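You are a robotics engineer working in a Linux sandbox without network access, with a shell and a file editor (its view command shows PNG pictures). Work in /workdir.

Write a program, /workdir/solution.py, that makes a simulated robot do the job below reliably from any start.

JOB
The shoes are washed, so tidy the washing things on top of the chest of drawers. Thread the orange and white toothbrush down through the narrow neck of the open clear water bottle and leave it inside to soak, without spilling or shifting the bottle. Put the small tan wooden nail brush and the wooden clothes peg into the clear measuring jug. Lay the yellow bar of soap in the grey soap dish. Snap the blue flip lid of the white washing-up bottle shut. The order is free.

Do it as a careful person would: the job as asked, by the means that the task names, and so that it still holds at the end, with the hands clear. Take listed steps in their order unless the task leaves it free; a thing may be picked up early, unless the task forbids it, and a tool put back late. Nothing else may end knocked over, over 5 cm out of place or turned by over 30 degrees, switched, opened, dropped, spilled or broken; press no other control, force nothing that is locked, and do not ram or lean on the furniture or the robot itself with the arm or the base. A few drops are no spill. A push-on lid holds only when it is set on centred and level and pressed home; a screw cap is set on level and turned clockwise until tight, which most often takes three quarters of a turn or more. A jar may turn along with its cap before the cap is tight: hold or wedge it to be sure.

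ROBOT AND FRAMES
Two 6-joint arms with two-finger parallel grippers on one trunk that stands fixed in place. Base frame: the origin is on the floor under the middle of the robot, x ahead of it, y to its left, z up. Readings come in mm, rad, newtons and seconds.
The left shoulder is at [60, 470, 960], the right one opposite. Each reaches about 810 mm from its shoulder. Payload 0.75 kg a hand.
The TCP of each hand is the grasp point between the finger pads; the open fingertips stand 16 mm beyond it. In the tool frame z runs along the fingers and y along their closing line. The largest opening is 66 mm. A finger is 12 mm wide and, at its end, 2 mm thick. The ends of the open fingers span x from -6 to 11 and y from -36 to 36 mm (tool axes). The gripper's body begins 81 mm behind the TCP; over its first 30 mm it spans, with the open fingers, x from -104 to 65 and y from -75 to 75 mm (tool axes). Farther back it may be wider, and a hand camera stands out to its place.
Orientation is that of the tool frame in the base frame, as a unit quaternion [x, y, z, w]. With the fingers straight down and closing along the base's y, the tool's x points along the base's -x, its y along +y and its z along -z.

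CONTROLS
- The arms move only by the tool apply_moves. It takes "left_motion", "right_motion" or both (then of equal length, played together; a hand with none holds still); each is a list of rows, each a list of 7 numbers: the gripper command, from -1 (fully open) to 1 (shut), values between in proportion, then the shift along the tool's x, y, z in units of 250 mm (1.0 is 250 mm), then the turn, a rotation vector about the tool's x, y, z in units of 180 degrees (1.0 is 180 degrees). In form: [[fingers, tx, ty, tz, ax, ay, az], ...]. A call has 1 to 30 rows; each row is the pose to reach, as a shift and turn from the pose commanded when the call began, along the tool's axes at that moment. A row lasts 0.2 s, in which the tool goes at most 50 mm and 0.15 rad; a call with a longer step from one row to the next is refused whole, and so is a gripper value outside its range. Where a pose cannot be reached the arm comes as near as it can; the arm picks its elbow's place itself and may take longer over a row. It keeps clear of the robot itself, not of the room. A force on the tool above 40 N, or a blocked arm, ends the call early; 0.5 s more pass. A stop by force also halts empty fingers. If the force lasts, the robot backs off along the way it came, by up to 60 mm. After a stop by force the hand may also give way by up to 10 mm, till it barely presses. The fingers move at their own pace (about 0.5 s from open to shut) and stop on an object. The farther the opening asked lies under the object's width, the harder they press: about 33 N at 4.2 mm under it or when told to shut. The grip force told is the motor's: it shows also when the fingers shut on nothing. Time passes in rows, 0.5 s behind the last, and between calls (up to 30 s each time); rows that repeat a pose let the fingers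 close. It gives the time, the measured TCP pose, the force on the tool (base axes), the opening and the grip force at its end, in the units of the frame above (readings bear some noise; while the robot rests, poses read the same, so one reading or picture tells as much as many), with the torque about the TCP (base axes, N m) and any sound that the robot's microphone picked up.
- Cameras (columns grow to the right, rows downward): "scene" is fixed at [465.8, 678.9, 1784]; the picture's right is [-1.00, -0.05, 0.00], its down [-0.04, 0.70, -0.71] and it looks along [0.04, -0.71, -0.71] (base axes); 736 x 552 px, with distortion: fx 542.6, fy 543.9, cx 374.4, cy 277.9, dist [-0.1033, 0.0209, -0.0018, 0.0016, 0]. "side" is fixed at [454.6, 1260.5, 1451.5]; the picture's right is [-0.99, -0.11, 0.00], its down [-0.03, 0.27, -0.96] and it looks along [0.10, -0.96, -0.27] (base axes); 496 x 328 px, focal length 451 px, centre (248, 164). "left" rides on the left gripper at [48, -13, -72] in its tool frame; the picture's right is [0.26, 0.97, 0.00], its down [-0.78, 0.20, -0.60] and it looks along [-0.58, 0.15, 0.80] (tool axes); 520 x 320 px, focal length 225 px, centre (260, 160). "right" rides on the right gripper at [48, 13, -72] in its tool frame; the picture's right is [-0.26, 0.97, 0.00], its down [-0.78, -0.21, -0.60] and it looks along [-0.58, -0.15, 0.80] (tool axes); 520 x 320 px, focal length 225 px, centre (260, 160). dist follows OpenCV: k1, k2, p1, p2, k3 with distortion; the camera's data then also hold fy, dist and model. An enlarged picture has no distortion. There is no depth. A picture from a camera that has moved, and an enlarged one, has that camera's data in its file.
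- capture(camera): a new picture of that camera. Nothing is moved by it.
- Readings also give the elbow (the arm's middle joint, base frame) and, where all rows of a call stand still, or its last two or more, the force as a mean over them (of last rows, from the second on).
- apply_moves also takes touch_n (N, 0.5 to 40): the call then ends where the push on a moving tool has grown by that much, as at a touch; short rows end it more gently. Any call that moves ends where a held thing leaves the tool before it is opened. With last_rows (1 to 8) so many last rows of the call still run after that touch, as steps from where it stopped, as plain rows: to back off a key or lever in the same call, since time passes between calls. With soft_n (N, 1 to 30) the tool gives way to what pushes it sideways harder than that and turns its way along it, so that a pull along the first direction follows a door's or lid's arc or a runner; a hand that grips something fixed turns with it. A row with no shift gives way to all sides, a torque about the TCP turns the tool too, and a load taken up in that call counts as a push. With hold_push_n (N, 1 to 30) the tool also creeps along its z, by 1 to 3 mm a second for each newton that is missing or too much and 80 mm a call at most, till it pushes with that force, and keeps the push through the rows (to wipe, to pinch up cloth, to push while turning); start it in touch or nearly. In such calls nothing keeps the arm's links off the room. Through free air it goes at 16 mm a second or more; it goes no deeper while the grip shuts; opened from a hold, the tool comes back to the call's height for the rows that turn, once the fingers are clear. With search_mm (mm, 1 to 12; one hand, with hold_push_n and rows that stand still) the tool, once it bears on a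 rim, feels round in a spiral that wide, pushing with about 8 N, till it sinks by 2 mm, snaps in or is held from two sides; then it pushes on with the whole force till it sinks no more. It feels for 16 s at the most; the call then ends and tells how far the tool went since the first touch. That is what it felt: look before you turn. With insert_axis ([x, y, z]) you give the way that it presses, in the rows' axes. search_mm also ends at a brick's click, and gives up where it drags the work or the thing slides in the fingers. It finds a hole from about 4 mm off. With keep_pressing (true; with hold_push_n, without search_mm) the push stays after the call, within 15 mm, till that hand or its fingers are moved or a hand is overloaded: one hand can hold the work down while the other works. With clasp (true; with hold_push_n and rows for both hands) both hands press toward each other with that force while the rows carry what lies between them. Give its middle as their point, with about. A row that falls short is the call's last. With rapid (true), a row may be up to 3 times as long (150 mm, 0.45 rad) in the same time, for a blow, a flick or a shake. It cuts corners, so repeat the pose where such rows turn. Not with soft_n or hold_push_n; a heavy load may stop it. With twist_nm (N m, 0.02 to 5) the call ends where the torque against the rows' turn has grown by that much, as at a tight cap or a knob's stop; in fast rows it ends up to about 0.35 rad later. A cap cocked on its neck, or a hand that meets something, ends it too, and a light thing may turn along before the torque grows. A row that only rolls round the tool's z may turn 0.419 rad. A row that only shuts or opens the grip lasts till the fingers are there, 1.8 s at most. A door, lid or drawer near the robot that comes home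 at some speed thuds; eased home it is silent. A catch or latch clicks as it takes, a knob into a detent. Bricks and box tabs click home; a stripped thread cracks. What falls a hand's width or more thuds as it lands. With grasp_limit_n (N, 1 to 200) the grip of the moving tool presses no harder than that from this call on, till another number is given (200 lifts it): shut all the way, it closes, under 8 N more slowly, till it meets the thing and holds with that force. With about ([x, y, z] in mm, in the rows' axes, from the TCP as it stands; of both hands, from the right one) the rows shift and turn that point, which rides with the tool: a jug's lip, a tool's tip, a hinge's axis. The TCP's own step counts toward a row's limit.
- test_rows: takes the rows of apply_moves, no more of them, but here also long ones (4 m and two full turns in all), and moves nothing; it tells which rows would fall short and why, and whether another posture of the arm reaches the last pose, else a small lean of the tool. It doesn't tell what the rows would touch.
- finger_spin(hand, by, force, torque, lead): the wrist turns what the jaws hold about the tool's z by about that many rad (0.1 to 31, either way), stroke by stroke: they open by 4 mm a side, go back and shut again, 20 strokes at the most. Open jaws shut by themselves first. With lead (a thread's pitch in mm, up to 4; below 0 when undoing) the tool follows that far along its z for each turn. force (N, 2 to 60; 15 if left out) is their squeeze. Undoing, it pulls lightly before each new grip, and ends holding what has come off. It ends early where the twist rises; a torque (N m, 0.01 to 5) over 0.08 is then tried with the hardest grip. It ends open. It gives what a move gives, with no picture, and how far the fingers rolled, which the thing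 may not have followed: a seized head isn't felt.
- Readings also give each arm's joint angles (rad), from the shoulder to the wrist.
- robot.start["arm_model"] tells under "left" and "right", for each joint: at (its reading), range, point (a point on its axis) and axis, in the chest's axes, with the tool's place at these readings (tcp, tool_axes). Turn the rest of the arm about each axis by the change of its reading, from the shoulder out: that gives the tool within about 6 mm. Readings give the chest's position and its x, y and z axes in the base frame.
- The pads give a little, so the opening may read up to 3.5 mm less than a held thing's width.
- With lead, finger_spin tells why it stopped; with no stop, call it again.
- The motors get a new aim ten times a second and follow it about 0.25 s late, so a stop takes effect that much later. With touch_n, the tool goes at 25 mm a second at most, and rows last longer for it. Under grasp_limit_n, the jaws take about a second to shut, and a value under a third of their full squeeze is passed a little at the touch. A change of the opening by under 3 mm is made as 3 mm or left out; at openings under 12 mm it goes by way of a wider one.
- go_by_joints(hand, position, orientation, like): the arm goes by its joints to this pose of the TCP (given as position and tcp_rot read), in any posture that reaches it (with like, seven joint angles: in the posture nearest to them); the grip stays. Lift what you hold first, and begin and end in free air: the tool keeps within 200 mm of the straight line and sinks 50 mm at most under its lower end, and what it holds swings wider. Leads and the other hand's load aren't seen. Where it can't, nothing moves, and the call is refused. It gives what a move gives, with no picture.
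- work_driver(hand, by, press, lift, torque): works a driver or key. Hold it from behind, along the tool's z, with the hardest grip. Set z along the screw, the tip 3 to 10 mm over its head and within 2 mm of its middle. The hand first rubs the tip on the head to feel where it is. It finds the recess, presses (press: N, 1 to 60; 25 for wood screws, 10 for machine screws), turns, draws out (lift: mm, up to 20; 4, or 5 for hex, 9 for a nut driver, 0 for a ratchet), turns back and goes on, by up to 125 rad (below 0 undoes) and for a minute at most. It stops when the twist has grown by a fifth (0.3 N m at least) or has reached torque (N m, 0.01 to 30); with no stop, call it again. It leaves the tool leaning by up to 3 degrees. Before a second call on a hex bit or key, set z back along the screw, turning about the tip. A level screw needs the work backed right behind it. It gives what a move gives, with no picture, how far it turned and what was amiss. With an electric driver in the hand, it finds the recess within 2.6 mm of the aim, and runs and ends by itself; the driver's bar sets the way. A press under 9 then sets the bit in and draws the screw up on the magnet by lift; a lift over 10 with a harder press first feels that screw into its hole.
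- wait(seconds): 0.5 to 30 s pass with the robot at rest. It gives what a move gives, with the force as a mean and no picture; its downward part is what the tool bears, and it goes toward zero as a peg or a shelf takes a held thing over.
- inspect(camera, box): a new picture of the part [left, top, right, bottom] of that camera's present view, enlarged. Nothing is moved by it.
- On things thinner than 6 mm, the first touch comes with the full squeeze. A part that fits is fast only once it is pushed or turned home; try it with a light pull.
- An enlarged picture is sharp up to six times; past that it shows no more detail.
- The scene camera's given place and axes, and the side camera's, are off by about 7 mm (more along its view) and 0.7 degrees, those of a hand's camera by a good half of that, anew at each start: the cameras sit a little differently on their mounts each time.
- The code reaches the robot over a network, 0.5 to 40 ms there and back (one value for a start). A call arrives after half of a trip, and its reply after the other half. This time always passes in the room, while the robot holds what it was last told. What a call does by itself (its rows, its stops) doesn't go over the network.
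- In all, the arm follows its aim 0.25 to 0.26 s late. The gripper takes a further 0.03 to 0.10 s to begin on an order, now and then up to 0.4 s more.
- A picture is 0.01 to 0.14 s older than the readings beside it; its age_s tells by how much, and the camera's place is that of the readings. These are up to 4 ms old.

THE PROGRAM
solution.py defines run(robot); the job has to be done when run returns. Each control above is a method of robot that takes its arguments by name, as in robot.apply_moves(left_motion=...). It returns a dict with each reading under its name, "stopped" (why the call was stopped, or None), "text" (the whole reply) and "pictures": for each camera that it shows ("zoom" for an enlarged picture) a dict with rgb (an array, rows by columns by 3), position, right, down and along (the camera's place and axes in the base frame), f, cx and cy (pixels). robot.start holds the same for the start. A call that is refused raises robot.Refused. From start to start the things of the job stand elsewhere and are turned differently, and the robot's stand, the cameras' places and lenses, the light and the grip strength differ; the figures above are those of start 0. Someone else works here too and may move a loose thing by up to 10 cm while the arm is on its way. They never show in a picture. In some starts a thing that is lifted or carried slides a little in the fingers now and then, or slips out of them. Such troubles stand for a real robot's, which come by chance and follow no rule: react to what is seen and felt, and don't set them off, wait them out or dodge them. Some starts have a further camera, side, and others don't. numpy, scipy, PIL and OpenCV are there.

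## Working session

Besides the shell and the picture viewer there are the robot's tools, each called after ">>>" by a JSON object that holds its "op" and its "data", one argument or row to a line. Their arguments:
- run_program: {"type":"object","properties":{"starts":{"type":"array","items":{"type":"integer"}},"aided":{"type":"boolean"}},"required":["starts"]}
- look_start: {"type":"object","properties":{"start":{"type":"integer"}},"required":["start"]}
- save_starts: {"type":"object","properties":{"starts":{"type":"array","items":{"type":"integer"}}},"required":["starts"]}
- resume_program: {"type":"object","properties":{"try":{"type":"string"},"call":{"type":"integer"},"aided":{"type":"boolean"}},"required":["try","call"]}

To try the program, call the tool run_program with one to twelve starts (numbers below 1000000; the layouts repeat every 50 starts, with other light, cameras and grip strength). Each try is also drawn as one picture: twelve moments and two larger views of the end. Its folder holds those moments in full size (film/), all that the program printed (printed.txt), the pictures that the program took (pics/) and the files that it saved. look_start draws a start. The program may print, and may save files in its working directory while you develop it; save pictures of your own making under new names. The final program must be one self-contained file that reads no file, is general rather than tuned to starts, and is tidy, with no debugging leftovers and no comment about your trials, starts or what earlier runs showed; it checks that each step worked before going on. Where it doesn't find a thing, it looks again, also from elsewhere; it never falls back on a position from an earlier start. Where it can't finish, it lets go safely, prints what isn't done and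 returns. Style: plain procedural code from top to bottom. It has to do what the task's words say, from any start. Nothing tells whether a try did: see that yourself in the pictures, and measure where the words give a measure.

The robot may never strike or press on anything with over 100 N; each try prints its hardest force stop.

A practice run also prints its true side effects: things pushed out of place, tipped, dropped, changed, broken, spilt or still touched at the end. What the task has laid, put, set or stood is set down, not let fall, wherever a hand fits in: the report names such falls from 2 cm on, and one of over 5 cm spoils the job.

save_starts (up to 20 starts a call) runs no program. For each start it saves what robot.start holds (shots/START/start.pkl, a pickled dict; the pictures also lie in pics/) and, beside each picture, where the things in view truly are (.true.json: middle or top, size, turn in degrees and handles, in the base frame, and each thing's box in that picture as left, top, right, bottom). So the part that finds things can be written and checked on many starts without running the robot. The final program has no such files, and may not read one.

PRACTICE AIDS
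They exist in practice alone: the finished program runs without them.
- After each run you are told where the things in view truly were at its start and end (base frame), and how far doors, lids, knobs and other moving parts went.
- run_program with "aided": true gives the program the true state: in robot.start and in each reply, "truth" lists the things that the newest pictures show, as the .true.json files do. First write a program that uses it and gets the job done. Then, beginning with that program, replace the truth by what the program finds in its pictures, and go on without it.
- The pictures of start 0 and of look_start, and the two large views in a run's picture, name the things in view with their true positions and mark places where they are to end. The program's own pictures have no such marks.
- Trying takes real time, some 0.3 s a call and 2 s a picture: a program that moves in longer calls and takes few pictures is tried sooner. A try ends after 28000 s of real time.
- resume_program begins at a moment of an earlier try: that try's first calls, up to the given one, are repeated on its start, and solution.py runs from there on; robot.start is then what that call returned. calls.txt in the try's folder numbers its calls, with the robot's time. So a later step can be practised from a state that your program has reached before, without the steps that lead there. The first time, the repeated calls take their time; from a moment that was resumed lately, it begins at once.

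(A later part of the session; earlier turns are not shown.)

```bash
cd /workdir; cat src/00_head.py src/10_kin.py src/20_room.py src/30_motion.py
```

```text
"""Tidy the washing things on the chest of drawers.

The arms and cameras are first calibrated against the wood grain of the chest's top. Then each
thing is found by its colour and outline, handled, and checked in new pictures.
Lengths are in mm, angles in rad, places in the base frame.
"""
import itertools

import cv2
import numpy as np
from scipy.optimize import least_squares
from scipy.spatial.transform import Rotation

HANDS = ("right", "left")
SIDE = {"right": -1, "left": 1}
TOP = 860.0
UP = np.array([0.0, 0.0, 1.0])

# What the program knows about the robot and the room; filled in by run().
state = {}


# ---------------------------------------------------------------- geometry

def unit(v):
    return v / np.linalg.norm(v, axis=-1, keepdims=True)


def turn(axis, angle):
    """Rotation matrices about the x (0), y (1) or z (2) axis."""
    i, j = (axis + 1) % 3, (axis + 2) % 3
    R = np.zeros(np.shape(angle) + (3, 3))
    R[..., axis, axis] = 1
    R[..., i, i] = R[..., j, j] = np.cos(angle)
    R[..., j, i] = np.sin(angle)
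    R[..., i, j] = -R[..., j, i]
    return R


def rotation(vector):
    return cv2.Rodrigues(np.array(vector, float))[0]


def rotation_vector(R):
    return Rotation.from_matrix(R).as_rotvec()


def frame(position=(0, 0, 0), R=np.eye(3)):
    """Homogeneous transforms from positions and rotations."""
    T = np.zeros(np.broadcast_shapes(np.shape(position)[:-1], np.shape(R)[:-2]) + (4, 4))
    T[..., :3, :3] = R
    T[..., :3, 3] = position
    T[..., 3, 3] = 1
    return T


def apply(T, points):
    return np.asarray(points, float) @ T[:3, :3].T + T[:3, 3]


def shifted(T, by):
    return frame(by) @ T


def leaning(heading, lean, roll):
    """Tool axes: fingers down, leant toward a heading, rolled about themselves (degrees)."""
    return turn(2, np.radians(heading)) @ turn(1, np.pi - np.radians(lean)) @ turn(2, np.radians(roll))


def grid(*axes):
    """Every combination of the given values, one per row."""
    return np.stack(np.meshgrid(*axes, indexing="ij"), -1).reshape(-1, len(axes)).astype(float)


def box_points(low, high, spacing):
    """Points on the surface of a box."""
    points = grid(*[np.linspace(a, b, int(np.ceil((b - a) / spacing)) + 1) for a, b in zip(low, high)])
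    return points[(np.isclose(points, low) | np.isclose(points, high)).any(1)]


def circle(radius, z, count=32):
    angle = np.arange(count) * 2 * np.pi / count
    return np.stack([radius * np.cos(angle), radius * np.sin(angle), np.full(count, float(z))], 1)


# ---------------------------------------------------------------- kinematics

UPPER_ARM, ELBOW_BEND, FOREARM, HAND_LENGTH = 305.85, 0.196, 300.0, 199.75
# The joint ranges, narrowed to keep clear of the stops, the straight elbow and the straight wrist.
JOINT_LOW = np.array([-2.0, -1.5, 0.42, -2.9, 0.22, -2.93])
JOINT_HIGH = np.array([2.0, 1.17, 2.9, 2.9, 2.13, 2.93])


def shoulder(hand):
    return np.array([60.0, 470.0 * SIDE[hand], 960.0])


def arm_base(hand, errors=None):
    """The calibrated frame of an arm's shoulder."""
    error = (errors or state["errors"])[hand]
    return frame(shoulder(hand) + error[6:9], rotation([*error[9:11], 0]))


def links(hand, q, errors=None):
    """The elbow, the frame of the forearm at the wrist, and the tool frame for joint angles."""
    base = arm_base(hand, errors)
    waist = base[:3, :3] @ turn(2, q[..., 0])
    elbow = base[:3, 3] + (waist @ turn(1, q[..., 1] + ELBOW_BEND))[..., 2] * UPPER_ARM
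    forearm = waist @ turn(1, q[..., 1] + q[..., 2]) @ turn(2, q[..., 3])
    wrist = elbow + forearm[..., 2] * FOREARM
    tool = forearm @ turn(1, q[..., 4]) @ turn(2, q[..., 5])
    return elbow, frame(wrist, forearm), frame(wrist + tool[..., 2] * HAND_LENGTH, tool)


def forward(hand, q):
    return links(hand, q)[2]


def inverse(hand, T):
    """Joint angles for tool frames; those out of reach get a straight elbow."""
    T = np.linalg.inv(arm_base(hand)) @ T
    wrist = T[..., :3, 3] - T[..., :3, 2] * HAND_LENGTH
    span = np.minimum(np.linalg.norm(wrist, axis=-1), UPPER_ARM + FOREARM - 1e-3)
    waist = np.arctan2(wrist[..., 1], wrist[..., 0])
    slope = np.arctan2(np.hypot(wrist[..., 0], wrist[..., 1]), wrist[..., 2])
    upper = slope - np.arccos((UPPER_ARM ** 2 + span ** 2 - FOREARM ** 2) / (2 * UPPER_ARM * span))
    lower = slope + np.arccos((FOREARM ** 2 + span ** 2 - UPPER_ARM ** 2) / (2 * FOREARM * span))
    M = np.swapaxes(turn(2, waist) @ turn(1, lower), -1, -2) @ T[..., :3, :3]
    return np.stack([waist, upper - ELBOW_BEND, lower - upper + ELBOW_BEND,
                     np.arctan2(M[..., 1, 2], M[..., 0, 2]), np.arccos(np.clip(M[..., 2, 2], -1, 1)),
                     np.arctan2(M[..., 2, 1], -M[..., 2, 0])], -1)


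def slack(q):
    """How far the joints are from leaving their ranges."""
    return np.minimum(q - JOINT_LOW, JOINT_HIGH - q).min(-1)


def read_pose(hand):
    reading = state["reading"]
    return frame(reading[hand + "_position"], Rotation.from_quat(reading[hand + "_tcp_rot"]).as_matrix())


def motor_angles(hand):
    """The joint angles as the motors read them, worked out from the more finely given pose."""
    return inverse(hand, arm_base(hand) @ shifted(read_pose(hand), -shoulder(hand)))


def joints(hand):
    """The true joint angles: the motors' readings plus their calibrated offsets."""
    return motor_angles(hand) + state["errors"][hand][:6]


def tool_pose(hand):
    return forward(hand, joints(hand))


def opening(hand):
    return state["reading"][hand + "_grip_width"]


def joint_lag(hand, q):
    """How far gravity pulls each joint from its command, and how far friction holds it back."""
    elbow, forearm, tool = links(hand, q)
    outward = np.array([np.cos(q[0]), np.sin(q[0]), 0.0])
    wrist_load = np.cross(tool[:3, 2], -1.07 * UP)
    load = (0.0304 * (elbow - shoulder(hand)) + 5.47 * forearm[:3, 2] + 1.07 * tool[:3, 2]) @ outward
    sag = [0, 2.25 * load - 5.75, 1, 10 * wrist_load @ forearm[:3, 2], 18 * wrist_load @ forearm[:3, 1], 0]
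    friction = [2, 0.75 * load + 10.75, 6.5, 2, 3, 3]
    return np.array(sag) / 1000, np.array(friction) / 1000


# ---------------------------------------------------------------- keeping clear

# Each thing's solids in its own frame: x of the middle, half length, half width, corner radius, height.
SOLIDS = {
    "unknown": [(0, 200, 470, 1, 240)],
    "water bottle": [(0, 32, 32, 32, 175), (0, 18, 18, 18, 213)],
    "washing-up bottle": [(0, 23, 40, 20, 170), (-18, 38, 20, 19, 232)],
    "jug": [(0, 61, 61, 61, 145), (14, 87, 12, 8, 145)],
    "dish": [(0, 63, 45, 27, 24), (0, 44, 29, 18, 38)],
    "soap": [(0, 44, 29, 18, 30)],
    "nail brush": [(0, 48, 18, 10, 34)],
    "peg": [(0, 36, 7, 2, 10)],
    "toothbrush": [(0, 95, 8, 6, 14)],
    "cap": [(0, 16, 16, 16, 13)],
}
HAND_BODY = np.vstack([box_points(low, high, 19) for low, high in [
    ((-24, -75, -98), (17, 75, -73)), ((-40, -24, -135), (30, 24, -88)), ((-30, -28, -190), (26, 28, -152)),
    ((-118, -25, -130), (-62, 25, -93)), ((36, -27, -91), (65, 27, -72))]])
FOREARM_BODY = np.vstack([box_points((-38, -32, -140), (28, 32, 18), 33), box_points((-16, -16, -300), (16, 16, -140), 33)])
STEPS_PER_RAD = np.array([30, 30, 25, 10, 12, 6])


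def finger_points(width):
    """Points on both fingers, in the tool frame."""
    z = np.array([16, 8, 0, -11, -22, -35, -48, -60])
    low, high = np.interp(z, (-60, -48, 16), (-22, -29, -2.5)), np.interp(z, (-60, -48, -33, 16), (19, 27, 19, 7.5))
    faces = np.interp(z, (-60, 16), (7, 0)), np.interp(z, (-35, 16), (27, 2))
    return np.vstack([np.stack([x, side * (width / 2 + face), z], 1) for side in (-1, 1)
                      for x in (low, (low + high) / 2, high) for face in faces])


def solid_distance(name, points):
    local = apply(np.linalg.inv(state["things"][name]), points)
    nearest = np.inf
    for middle, length, width, corner, height in SOLIDS[name]:
        x, y = np.abs(local[..., 0] - middle) - length + corner, np.abs(local[..., 1]) - width + corner
        across = np.hypot(np.maximum(x, 0), np.maximum(y, 0)) + np.minimum(np.maximum(x, y), 0) - corner
        above = np.abs(local[..., 2] - height / 2) - height / 2
        outside = np.hypot(np.maximum(across, 0), np.maximum(above, 0))
        nearest = np.minimum(nearest, outside + np.minimum(np.maximum(across, above), 0))
    return nearest


def arm_distance(hand, q, points):
    """Distance of points from an arm, taken as a few thick rods."""
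    elbow, forearm, tool = links(hand, q)
    rods = [(shoulder(hand), elbow, 45), (elbow, forearm[:3, 3], 42)]
    rods += [(*apply(tool, ends), radius) for *ends, radius in [
        ((0, 0, -200), (0, 0, -15), 32), ((0, -55, -80), (0, 55, -80), 30), ((-88, 0, -116), (40, 0, -90), 32)]]
    nearest = np.inf
    for a, b, radius in rods:
        share = np.clip((points - a) @ (b - a) / ((b - a) @ (b - a)), 0, 1)
        nearest = np.minimum(nearest, np.linalg.norm(points - a - share[..., None] * (b - a), axis=-1) - radius)
    return nearest


def room_distance(points, skip=()):
    """Distance of points from the wall, the chest's top and the things on it."""
    nearest = state["wall"] - points[..., 0]
    if "top" not in skip:
        nearest = np.minimum(nearest, points[..., 2] - TOP)
    for name, pose in state["things"].items():
        if name not in skip:
            reach = max(abs(solid[0]) + max(solid[1:3]) for solid in SOLIDS[name]) + 70
            near = (np.abs(points[..., 0] - pose[0, 3]) < reach) & (np.abs(points[..., 1] - pose[1, 3]) < reach)
            nearest[near] = np.minimum(nearest[near], solid_distance(name, points[near]))
    return nearest


def other(hand):
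    return HANDS[hand == HANDS[0]]


def spread(T, points):
    """The points as carried by each of several frames."""
    return points @ np.swapaxes(T[:, :3, :3], 1, 2) + T[:, None, :3, 3]


def arm_points(hand, postures, fingers=None):
    """For each posture, points on the forearm, the hand, the fingers and their load."""
    _, forearm, tool = links(hand, postures)
    fingers = np.vstack([finger_points(opening(hand)), state["load"][hand]]) if fingers is None else fingers
    return np.hstack([spread(tool, np.vstack([HAND_BODY, fingers])), spread(forearm, FOREARM_BODY)])


def clearance(hand, postures, skip=(), fingers=None):
    """For each posture, the least distance of the arm and its load from the room and its own shoulder."""
    points = arm_points(hand, postures, fingers)
    own_base = np.linalg.norm(points[:, ::3] - shoulder(hand), axis=-1).min(1) - 100
    return np.minimum(room_distance(points, skip).min(1), own_base)


def arm_gap(hand, postures, other_posture):
    """For each posture, the least distance of the arm and its load from the other arm."""
    return arm_distance(other(hand), other_posture, arm_points(hand, postures)[:, ::3]).min(1)


def inside_top(points):
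    """How far points are within the edges of the chest's top."""
    return np.minimum(points[..., :2] - state["top"][0], state["top"][1] - points[..., :2]).min(-1)


def path_cost(hand, path):
    """The cost of a joint path: for its length, for close passes, and for a load that overhangs the floor."""
    legs = np.vstack([np.linspace(a, b, 2 + int(np.abs((b - a) * STEPS_PER_RAD).max()))
                      for a, b in zip(path, path[1:])])
    room, gap = clearance(hand, legs), arm_gap(hand, legs, joints(other(hand)))
    steps = np.arange(len(legs))
    closer_than_ends = room < np.minimum(room[0] + 2 * steps, room[-1] + 2 * steps[::-1]) - 4
    margin = room[closer_than_ends].min(initial=40)
    if margin < 18 or room[-1] < 0 or gap.min() < min(30, gap[0] - 4):
        return np.inf
    overhang = 0
    if len(state["load"][hand]):
        inside = inside_top(spread(forward(hand, legs), state["load"][hand]).mean(1))
        overhang = min(inside[0], inside[-1]) - inside.min()
    return len(legs) + 2 * (40 - margin) + overhang / 2


def plan_path(hand, goal):
    """The best clear joint path to the goal, directly or by way of raised postures; None if there is none."""
    start = joints(hand)
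    paths = [[start, goal]]
    for lift, shares in itertools.product((0.15, 0.3, 0.5, 0.8), ([0.5], [0.2, 0.8], [0, 1], [0], [1])):
        stops = start + np.array(shares)[:, None] * (goal - start)
        choices = [stops + [0, -lift, bend, 0, 0, 0] for bend in (0, lift, -0.2)]
        choices.append(inverse(hand, shifted(forward(hand, stops), 400 * lift * UP)))
        paths += [[start, *np.clip(vias, JOINT_LOW, JOINT_HIGH), goal] for vias in choices]
    best, least = None, np.inf
    for path in paths:
        if np.abs(np.diff(path, axis=0) * STEPS_PER_RAD).max(1).sum() + 2 < least:
            cost = path_cost(hand, path)
            if cost < least:
                best, least = np.array(path[1:]), cost
    return best


# ---------------------------------------------------------------- moving

def play(hand, commands):
    """Command the arm through motor angles, a row for each as far as a row goes; False if it was stopped."""
    fingers = float(np.clip(1 - state["grip"][hand] / 33, -1, 1))
    queue = []
    for before, after in zip([state["command"][hand], *commands], commands):
        step = np.linalg.inv(forward(hand, before)) @ forward(hand, after)
        count = 1 + int(max(np.linalg.norm(step[:3, 3]) / 47, np.linalg.norm(rotation_vector(step[:3, :3])) / 0.142))
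        queue += list(np.linspace(before, after, count + 1)[1:])
    while queue:
        start = np.linalg.inv(forward(hand, state["command"][hand]))
        rows = []
        while queue and len(rows) < 30 and (not rows or np.linalg.norm(rows[-1][4:]) < 0.9):
            state["command"][hand] = queue.pop(0)
            step = start @ forward(hand, state["command"][hand])
            rows.append([fingers] + (step[:3, 3] / 250).tolist() + (rotation_vector(step[:3, :3]) / np.pi).tolist())
        state["reading"] = state["robot"].apply_moves(**{hand + "_motion": rows})
        state["clicks"] += "click" in str(state["reading"].get("heard"))
        if state["reading"]["stopped"]:
            return False
    return True


def send(hand, commands):
    """Play commands to their end; False if the arm met something or lost its load.

    With the elbow nearly straight, the joints' friction alone can read as too much force; the move then goes on.
    """
    for _ in range(8):
        if play(hand, commands):
            return True
        reason = state["reading"]["stopped"]
        D('stop', hand, reason[:75], 'q3 %.2f' % joints(hand)[2])  # DEV
        for each in HANDS:
            anchor(each)
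        if "force" not in reason or joints(hand)[2] > 1.1:
            break
        commands = commands[np.argmin(np.abs(np.array(commands) - motor_angles(hand)).sum(1)):]
    print("The", hand, "arm was", reason)
    return False


def anchor(hand):
    """Command the pose that the arm has now, so that later rows start from a known pose."""
    q = motor_angles(hand)
    state["command"][hand] = q - joint_lag(hand, q)[0]
    pose = shifted(np.linalg.inv(arm_base(hand)) @ forward(hand, state["command"][hand]), shoulder(hand))
    try:
        state["reading"] = state["robot"].go_by_joints(
            hand=hand, position=pose[:3, 3].tolist(), like=list(state["reading"][hand + "_joint angles"]),
            orientation=Rotation.from_matrix(pose[:3, :3]).as_quat().tolist())
    except state["robot"].Refused:
        state["command"][hand] = q


def spaced(hand, path, speed):
    """Cut a joint path into rows of at most speed mm, easing in and out."""
    fine = np.concatenate([np.linspace(a, b, 24, endpoint=False) for a, b in zip(path, path[1:])] + [path[-1:]])
    T = forward(hand, fine)
    shift = np.linalg.norm(np.diff(T[:, :3, 3], axis=0), axis=1)
    swing = np.linalg.norm(np.diff(T[:, :3, :3], axis=0), axis=(1, 2)) / np.sqrt(2)
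    swing = np.maximum(swing, np.abs(np.diff(fine, axis=0)).max(1))
    effort = np.r_[0, np.cumsum(np.maximum(shift, 320 * swing) / speed + 1e-9)]
    for count in itertools.count(1):
        index = np.arange(count)
        steps = np.minimum(1, np.minimum(0.4 * (index + 1), 0.3 * (count - index)))
        if steps.sum() >= effort[-1]:
            marks = np.cumsum(steps) * effort[-1] / steps.sum()
            return np.stack([np.interp(marks, effort, column) for column in fine.T], 1)


def follow(hand, path, speed=42):
    """Run through true joint angles, leading each joint by what gravity and friction will take."""
    start = previous = joints(hand)
    sag, friction = joint_lag(hand, start)
    drag = np.clip(motor_angles(hand) - state["command"][hand] - sag, -friction - 0.012, friction + 0.012)
    commands = []
    for q in spaced(hand, np.vstack([start, path]), speed):
        sag, friction = joint_lag(hand, q)
        way = np.sign(q - previous)
        wanted = -way * friction + np.where(way > 0, *state["drag"][hand])
        drag += (wanted - drag) * np.minimum(1, np.abs(q - previous) / [0.008, 0.002, 0.006, 0.02, 0.02, 0.02])
        commands.append(q - state["errors"][hand][:6] - sag - drag)
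        previous = q
    return send(hand, commands)


def learn_drag(hand, start, goal):
    """After a move through free air, note by how much the shoulder and elbow missed their goal."""
    miss = np.clip(joints(hand) - goal, -0.01, 0.01)
    for joint in (1, 2):
        if abs(goal[joint] - start[joint]) > 0.05:
            state["drag"][hand][int(goal[joint] < start[joint]), joint] += 0.25 * miss[joint]


def line(hand, start, goal):
    """Joint angles along the straight line between two tool frames."""
    swing = rotation_vector(start[:3, :3].T @ goal[:3, :3])
    count = 1 + int(max(np.linalg.norm(goal[:3, 3] - start[:3, 3]) / 8, np.linalg.norm(swing) / 0.05))
    share = np.linspace(0, 1, count + 1)[1:, None]
    turns = start[:3, :3] @ Rotation.from_rotvec(share * swing).as_matrix()
    return inverse(hand, frame(start[:3, 3] + share * (goal[:3, 3] - start[:3, 3]), turns))


def glide(hand, goal, speed=12):
    """Move the tool in a straight line, as far as the joints allow; False if that isn't all the way."""
    path = np.vstack([joints(hand), line(hand, tool_pose(hand), goal)])
    barred = (np.abs(np.diff(path, axis=0)).max(1) > 1) | (slack(path[1:]) < min(slack(path[0]), 0) - 0.1)
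    if barred[0]:
        return False
    return follow(hand, np.minimum(path[1:], JOINT_HIGH + 0.04)[np.cumsum(barred) == 0], speed) and not barred.any()


def inch(hand, point, sideways, down):
    """Lower the tool a little, steering a point of its load sideways by the joints with little friction."""
    q, ease = joints(hand), np.array([1, 0, 0.4, 1, 1, 1])
    places = spread(forward(hand, q + 1e-4 * np.eye(7, 6)), point[None])[:, 0]
    J = (places[:6] - places[6]).T * 1e4 * ease
    steer = ease * (J.T @ np.linalg.solve(J @ J.T + 400 * np.eye(3), [*sideways, 0]))
    return send(hand, [state["command"][hand] + steer + inverse(hand, shifted(forward(hand, q), -down * UP)) - q])


def settle(hand, goal, tolerance=1.2, tries=4):
    """Correct the tool's place until it is within the tolerance."""
    for _ in range(tries):
        if np.linalg.norm(tool_pose(hand)[:3, 3] - goal[:3, 3]) < tolerance:
            break
        glide(hand, goal, 8)


def set_grip(hand, width):
    state["grip"][hand] = width
    send(hand, [state["command"][hand]] * 2)


def travel(hand, goal, speed=42):
    """Take the tool to a pose through free air; False if there was no way or the arm was stopped."""
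    start, posture = joints(hand), inverse(hand, goal)
    if np.abs(posture - start).max() < 0.02:
        return True
    path = plan_path(hand, posture) if slack(posture) > -0.05 else None
    if path is None or not follow(hand, path, speed):
        return False
    learn_drag(hand, start, posture)
    return True


def approach(hand, goal, speed=42):
    """Travel, first taking the other arm out of the way if need be."""
    if travel(hand, goal, speed):
        return True
    park(other(hand))
    return travel(hand, goal, speed)


def rise(hand, height, speed=20):
    glide(hand, shifted(tool_pose(hand), height * UP), speed)


def sight_lines(eye, targets):
    """Points along the lines from the targets toward an eye."""
    return np.asarray(targets)[:, None] + np.linspace(0, 0.9, 40)[:, None] * (eye - np.asarray(targets))[:, None]


def park(hand):
    """Put the arm where it hides the least of the chest from the scene camera."""
    lines = sight_lines(state["mounts"]["scene"][:3, 3], grid(np.linspace(310, 780, 5), np.linspace(-500, 400, 7), [TOP]))
    poses = [frame(shoulder(hand) + turn(2, np.radians(SIDE[hand] * heading)) @ [reach, 0, 60],
                   leaning(SIDE[hand] * heading, 0, 0)) for heading in (15, 40, 70) for reach in (230, 400)]
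    travel(hand, max(poses, key=lambda pose: min(arm_distance(hand, inverse(hand, pose), lines).min(), 15)))
```

```bash
cd /workdir; cat src/40_cam.py src/45_cal.py
```

```text
# ---------------------------------------------------------------- cameras

def mount(camera, picture):
    """The given pose of a camera: in its hand, or in the room."""
    axes = np.array([picture["right"], picture["down"], picture["along"]]).T
    pose = frame(picture["position"], Rotation.from_matrix(axes).as_matrix())
    return np.linalg.inv(read_pose(camera)) @ pose if camera in HANDS else pose


def make_view(camera, picture):
    """A picture together with its lens and its camera's calibrated pose."""
    f = picture["f"]
    view = {"camera": camera, "rgb": np.ascontiguousarray(picture["rgb"]),
            "K": np.array([[f, 0, picture["cx"] - 0.5], [0, f, picture["cy"] - 0.5], [0, 0, 1]])}
    if camera in HANDS:
        view["q"] = motor_angles(camera)
    return placed(view)


def camera_pose(view, errors=None):
    """Where the camera truly stood when it took a view."""
    camera = view["camera"]
    error = (errors or state["errors"])[camera]
    pose = state["mounts"][camera] @ frame(error[-6:-3], rotation(error[-3:]))
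    return links(camera, view["q"] + error[:6], errors)[2] @ pose if camera in HANDS else pose


def placed(view):
    view["pose"] = camera_pose(view)
    return view


def project(view, points):
    local = (np.asarray(points, float) - view["pose"][:3, 3]) @ view["pose"][:3, :3]
    return (local / np.maximum(local[..., 2:], 1e-3))[..., :2] * view["K"][0, 0] + view["K"][:2, 2]


def rays(view, pixels):
    flat = (np.asarray(pixels, float) - view["K"][:2, 2]) / view["K"][0, 0]
    return unit(np.concatenate([flat, np.ones_like(flat[..., :1])], -1) @ view["pose"][:3, :3].T)


def snap(hand):
    """A whole picture from a hand's camera."""
    return make_view(hand, state["robot"].capture(camera=hand)["pictures"][hand])


def lens(camera):
    """A camera's whole view as it stands now, without a new picture."""
    return make_view(camera, state["robot"].start["pictures"][camera])


def pixel_box(camera, points):
    """The corners of the part of a camera's raw picture that holds the points."""
    view = lens(camera)
    size = np.array(view["rgb"].shape[1::-1])
    flat = (np.clip(project(view, points), -0.2 * size, 1.2 * size) - view["K"][:2, 2]) / view["K"][0, 0]
    k1, k2 = state["robot"].start["pictures"][camera].get("dist", (0, 0))[:2]
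    r2 = (flat ** 2).sum(1, keepdims=True)
    pixels = np.clip(flat * (1 + k1 * r2 + k2 * r2 ** 2) * view["K"][0, 0] + view["K"][:2, 2], 0, size)
    half = np.maximum(np.ptp(pixels, axis=0), size / 6) / 2
    middle = np.clip((pixels.min(0) + pixels.max(0)) / 2, half, size - half)
    return middle - half, middle + half


def enlarge(camera, low, high):
    box = [int(round(value)) for value in (*low, *high)]
    return make_view(camera, state["robot"].inspect(camera=camera, box=box)["pictures"]["zoom"])


def zoom(camera, centre, radius):
    """An enlarged picture of the surroundings of a point."""
    return enlarge(camera, *pixel_box(camera, centre + circle(radius, 0, 8) @ lens(camera)["pose"][:3, :3].T))


def scene_tiles():
    """Enlarged, overlapping pictures that cover the whole top of the chest, with the arms out of the way."""
    for hand in HANDS:
        park(hand)
    low, high = pixel_box("scene", np.vstack([grid([300, 790], [-510, 410], [TOP]), grid([480, 720], [-420, 150], [TOP + 230])]))
    counts = np.ceil((high - low) / [250, 188]).astype(int)
    size = (high - low + 24 * (counts - 1)) / counts
    corners = low + grid(range(counts[0]), range(counts[1])) * (size - 24)
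    return [enlarge("scene", corner, corner + size) for corner in corners]


def in_picture(view, pixels, margin=0):
    return ((pixels >= margin) & (pixels <= np.array(view["rgb"].shape[1::-1]) - 1 - margin)).all(-1)


def log_colours(rgb):
    logs = np.log(rgb.astype(np.float32) + 2)
    return np.stack([logs[..., :2].mean(-1), logs[..., 0] - logs[..., 1], logs[..., 1] - logs[..., 2]], -1)


def learn_wood(views):
    """Take the commonest colour on the middle of the chest as that of its wood, for one camera."""
    samples = []
    for view in views:
        pixels = project(view, grid(range(380, 700, 12), range(-300, 220, 12), [TOP]))
        fingerless = (pixels[:, 1] < 85) | (np.abs(pixels[:, 0] - 260) < 60) | (view["camera"] not in HANDS)
        x, y = pixels[in_picture(view, pixels) & fingerless].astype(int).T
        samples.append(log_colours(cv2.blur(view["rgb"], (5, 5))[y, x]))
    samples = np.vstack(samples)
    alike = (np.abs(samples[::5, None] - samples) < [0.4, 0.04, 0.04]).all(2)
    state["wood"][views[0]["camera"]] = np.median(samples[alike[alike.sum(1).argmax()]], axis=0)


def tones(view):
    """Log brightness, redness and yellowness of each pixel, measured against the chest's wood."""
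    if "tones" not in view:
        view["tones"] = log_colours(cv2.GaussianBlur(np.float32(view["rgb"]), (0, 0), 0.8)) - state["wood"][view["camera"]]
        wooden = (np.abs(view["tones"]) < [0.6, 0.05, 0.05]).all(2)
        if wooden.mean() > 0.03:
            view["tones"][..., 0] -= np.percentile(view["tones"][wooden, 0], 60)
    return view["tones"]


def bare_wood(view):
    light, red, yellow = cv2.split(cv2.GaussianBlur(tones(view), (0, 0), 0.9))
    mask = (np.abs(red) < 0.075) & (np.abs(yellow) < 0.11) & (light < 0.4) & (light > -0.6)
    return cv2.morphologyEx(mask.astype(np.uint8), cv2.MORPH_CLOSE, np.ones((3, 3)))


# ---------------------------------------------------------------- calibration on the wood grain

TOP_SIZE = np.array([410, 698])
MAP_SHAPE, CELL = (400, 680), 20
PLAY = 0.2
GRAIN_BANDS = {"coarse": (2.5, 9), "fine": (1.3, 5)}
# Expected errors: for an arm, six joint offsets and its base's shift and tilt; then each camera's shift and turn.
ERROR_SIZES = {"scene": np.r_[6, 6, 9, np.radians([0.6] * 3)],
               "right": np.r_[np.radians([0.6, 0.5, 0.5, 2.2, 2, 2.2]), 7, 2.5, 2, np.radians([0.25] * 2),
                              2, 2, 6, np.radians([0.35] * 3)]}
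ERROR_SIZES["left"] = ERROR_SIZES["right"]
# Place, heading, lean and roll of the right tool for the calibration pictures; the left is mirrored.
CALIBRATION_POSES = [
    ((300, -370, 1150), 90, 60, 50), ((410, -350, 1200), -50, 20, -130), ((250, -380, 1090), -10, 60, 180),
    ((270, -20, 1010), 30, 55, 170), ((310, -40, 1010), -10, 30, -10), ((440, -390, 1210), 80, 60, -130),
]


def from_above(view, image, pose, corner, shape, scale=1):
    """A view's image laid onto a part of the chest's top; rows run along x and columns along y."""
    plane = np.c_[[0, scale, 0], [scale, 0, 0], np.r_[corner, TOP] - pose[:3, 3]]
    H = view["K"] @ pose[:3, :3].T @ plane
    rows, columns = -(-np.array(shape) // scale)
    flat = cv2.warpPerspective(image, H, (int(columns), int(rows)), flags=cv2.INTER_LINEAR | cv2.WARP_INVERSE_MAP)
    flat[H[2, 0] * np.arange(columns) + H[2, 1] * np.arange(rows)[:, None] + H[2, 2] < 10] = 0
    return flat


def grain(view):
    """The log brightness of the bare wood in a view, stacked with its mask."""
    height, width = view["rgb"].shape[:2]
    steep = rays(view, np.dstack(np.meshgrid(range(width), range(height))))[..., 2] < -0.35
    mask = cv2.erode(bare_wood(view), np.ones((5, 5))) * steep
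    return np.dstack([np.log(view["rgb"] @ [0.4, 0.4, 0.2] + 2) * mask, mask]).astype(np.float32)


def band_pass(stack, small, large):
    near, far = cv2.GaussianBlur(stack, (0, 0), small), cv2.GaussianBlur(stack, (0, 0), large)
    mask = near[..., 1] > 0.85
    detail = near[..., 0] / np.maximum(near[..., 1], 1e-3) - far[..., 0] / np.maximum(far[..., 1], 1e-3)
    return np.clip(detail, -0.08, 0.08) * mask, mask


def find_top(tiles):
    """The corners of the chest's top: wood up to the wall, between two edges that lie its width apart."""
    corner, flats = np.array([260, -600]), []
    for tile in tiles:
        contrast = cv2.morphologyEx(cv2.blur(tones(tile), (3, 3)), cv2.MORPH_GRADIENT, np.ones((5, 5))).sum(2)
        flats.append(from_above(tile, np.dstack([bare_wood(tile), contrast > 0.25]), tile["pose"], corner, (580, 1100)))
    flat = np.max(flats, axis=0)
    back = np.nonzero(flat[..., 0].mean(1) > 0.1)[0][-1]
    wood, edge = cv2.GaussianBlur(flat[max(back - 380, 0):back].mean(0), (1, 31), 0, sigmaY=6).T
    width = TOP_SIZE[1]
    right, left = (edge * np.roll(wood, -15))[:-width], (edge * np.roll(wood, 15))[width:]
    unhidden = right if tiles[0]["pose"][1, 3] > 0 else left
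    score = 4 * np.convolve(wood, np.ones(width + 1) / width, "valid") + right + left + unhidden
    far = corner + [back, score.argmax() + width]
    return np.array([far - TOP_SIZE, far], float)


def map_grain(tiles):
    """The grain of the whole top as the uncalibrated scene camera sees it."""
    corner = state["grain"]["corner"] = find_top(tiles)[0] + 7
    flats = [from_above(tile, cv2.GaussianBlur(grain(tile), (0, 0), 0.6), state["mounts"]["scene"], corner, MAP_SHAPE)
             for tile in tiles]
    for name, band in GRAIN_BANDS.items():
        total, count = np.sum([band_pass(flat, *band) for flat in flats], axis=0)
        state["grain"][name] = (total / np.maximum(count, 1)).astype(np.float32), count > 0


def grain_score(view, stack, spectrum, pose):
    """How well a view fits the mapped grain when slid along the top, and the pose so slid."""
    detail, _ = band_pass(from_above(view, stack, pose, state["grain"]["corner"], MAP_SHAPE, 3), 0.8, 3)
    match = np.fft.irfft2(spectrum * np.conj(np.fft.rfft2(detail, (150, 240))))
    match = np.roll(match, (13, 13), (0, 1))[:27, :27] / np.sqrt((detail ** 2).sum() + 1e-3)
    row, column = np.unravel_index(match.argmax(), match.shape)
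    return match.max(), shifted(pose, [3 * row - 39, 3 * column - 39, 0])


def lock_on_grain(view, steps):
    """Search turns of a hand, first in steps of three degrees, for the best fit to the mapped grain."""
    spectrum = np.fft.rfft2(state["grain"]["coarse"][0][::3, ::3], (150, 240))
    stack = cv2.GaussianBlur(grain(view), (0, 0), 1.0)
    wide = grid([0], *[range(-steps, steps + 1)] * 3)
    near = grid(*[(-1, 0, 1)] * 4)
    pose = view["pose"]
    for changes in (wide[np.linalg.norm(wide, axis=1) < steps + 0.5] * 10, near * 6, near * 3):
        pose = max((grain_score(view, stack, spectrum, nudged(pose, np.r_[0, 0, change])) for change in changes),
                   key=lambda found: found[0])[1]
    return pose


def on_top(pose, local_rays):
    ray = local_rays @ pose[:3, :3].T
    return pose[:2, 3] + ray[:, :2] * (TOP - pose[2, 3]) / ray[:, 2:]


def nudged(pose, change):
    """A pose shifted by change[:3] and turned by change[3:], given in mm at 200 mm."""
    return frame(pose[:3, 3] + change[:3], rotation(change[3:] / 200) @ pose[:3, :3])


def cell_means(image):
    return cv2.resize(image.astype(np.float32), None, fx=1 / CELL, fy=1 / CELL, interpolation=cv2.INTER_AREA)


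def match_grain(view, pose):
    """Pair patches of grain in a hand's view with the map, starting from a rough camera pose."""
    stack, corner = grain(view), state["grain"]["corner"]
    for name in ["coarse"] * 7 + ["fine"] * 7:
        reference, known = state["grain"][name]
        detail, mask = band_pass(from_above(view, stack, pose, corner, MAP_SHAPE), *GRAIN_BANDS[name])
        mask = cv2.erode((mask & known).astype(np.float32), np.ones((3, 3)))
        cover = cell_means(mask)
        used = cover > 0.4
        if used.sum() < 25:
            return None
        own, mapped = cell_means(detail ** 2 * mask) + 1e-7, cell_means(reference ** 2 * mask) + 1e-7
        likeness = (cell_means(detail * reference * mask) / np.sqrt(own * mapped))[used]
        gain = cv2.resize(np.sqrt(mapped / own), MAP_SHAPE[::-1], interpolation=cv2.INTER_NEAREST)
        error = (detail * gain - reference) * mask
        slopes = np.gradient(reference)
        normal = np.stack([cell_means(a * b * mask)[used] for a in slopes for b in slopes], 1).reshape(-1, 2, 2)
        normal = normal + 1e-9 * np.eye(2)
        pull = np.stack([cell_means(slope * error)[used] for slope in slopes], 1)
        noise = (cell_means(error ** 2)[used] / cover[used] + 2e-5) * 4 * np.pi * (GRAIN_BANDS[name][0] / CELL) ** 2
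        noise /= np.clip(likeness / max(np.median(likeness), 0.1), 0.3, 1) ** 2
        weights = np.linalg.cholesky(normal / noise[:, None, None]).transpose(0, 2, 1)
        here = corner + np.argwhere(used) * CELL + (CELL - 1) / 2
        there = here + 1.3 * np.linalg.solve(normal, pull[..., None])[..., 0]
        own_rays = (np.c_[here, np.full(len(here), TOP)] - pose[:3, 3]) @ pose[:3, :3]
        misses = np.array([(weights @ (on_top(nudged(pose, change), own_rays) - there)[..., None]).ravel()
                           for change in np.vstack([np.zeros(6), np.eye(6) * 1e-3])])
        J = (misses[1:] - misses[0]).T * 1e3
        pose = nudged(pose, -np.linalg.solve(J.T @ J + 0.02 * np.eye(6), J.T @ misses[0]))
    if np.median(likeness) < 0.35:
        return None
    scene = state["mounts"]["scene"]
    return {"camera": view["camera"], "q": view["q"], "rays": own_rays,
            "scene_rays": (np.c_[there, np.full(len(there), TOP)] - scene[:3, 3]) @ scene[:3, :3],
            "weights": weights, "J": J, "play": np.linalg.solve(J.T @ J + np.eye(6) / PLAY ** 2, J.T)}


def split_errors(scaled):
    ends = np.cumsum([len(sizes) for sizes in ERROR_SIZES.values()])
    return {camera: part * ERROR_SIZES[camera] for camera, part in zip(ERROR_SIZES, np.split(scaled, ends))}


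def calibration_misses(scaled):
    """How badly the paired patches disagree, given the errors; each view may have a little play."""
    errors = split_errors(scaled)
    scene = camera_pose({"camera": "scene"}, errors)
    misses = [scaled]
    for match in state["matches"]:
        gap = on_top(camera_pose(match, errors), match["rays"]) - on_top(scene, match["scene_rays"])
        miss = (match["weights"] @ gap[..., None]).ravel()
        play = match["play"] @ miss
        match["misfit"] = np.linalg.norm(play)
        misses += [miss - match["J"] @ play, play / PLAY]
    return np.concatenate(misses)


def calibrate(view, steps=0):
    """Add a hand's view to the calibration of the joints and cameras, and drop views that don't fit."""
    match = match_grain(view, lock_on_grain(placed(view), steps))
    if match is None:
        return
    state["matches"].append(match)
    while True:
        guess = np.concatenate([state["errors"][camera] / sizes for camera, sizes in ERROR_SIZES.items()])
        state["errors"].update(split_errors(least_squares(calibration_misses, guess, method="lm", xtol=1e-3).x))
        worst = int(np.argmax([each["misfit"] for each in state["matches"]]))
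        if state["matches"][worst]["misfit"] < 1.5 or len(state["matches"]) == 1:
            placed(view)
            return
        del state["matches"][worst]


def calibrate_arm(hand):
    """Show a hand's camera the chest from several sides; gives the views."""
    mirror = -SIDE[hand]
    views = [snap(hand) for (x, y, z), heading, lean, roll in CALIBRATION_POSES
             if travel(hand, frame((x, mirror * y, z), leaning(mirror * heading, lean, mirror * roll)))]
    park(hand)
    learn_wood(views)
    for index, view in enumerate(views):
        calibrate(view, 3 if index < 2 else 2)
    return views
```

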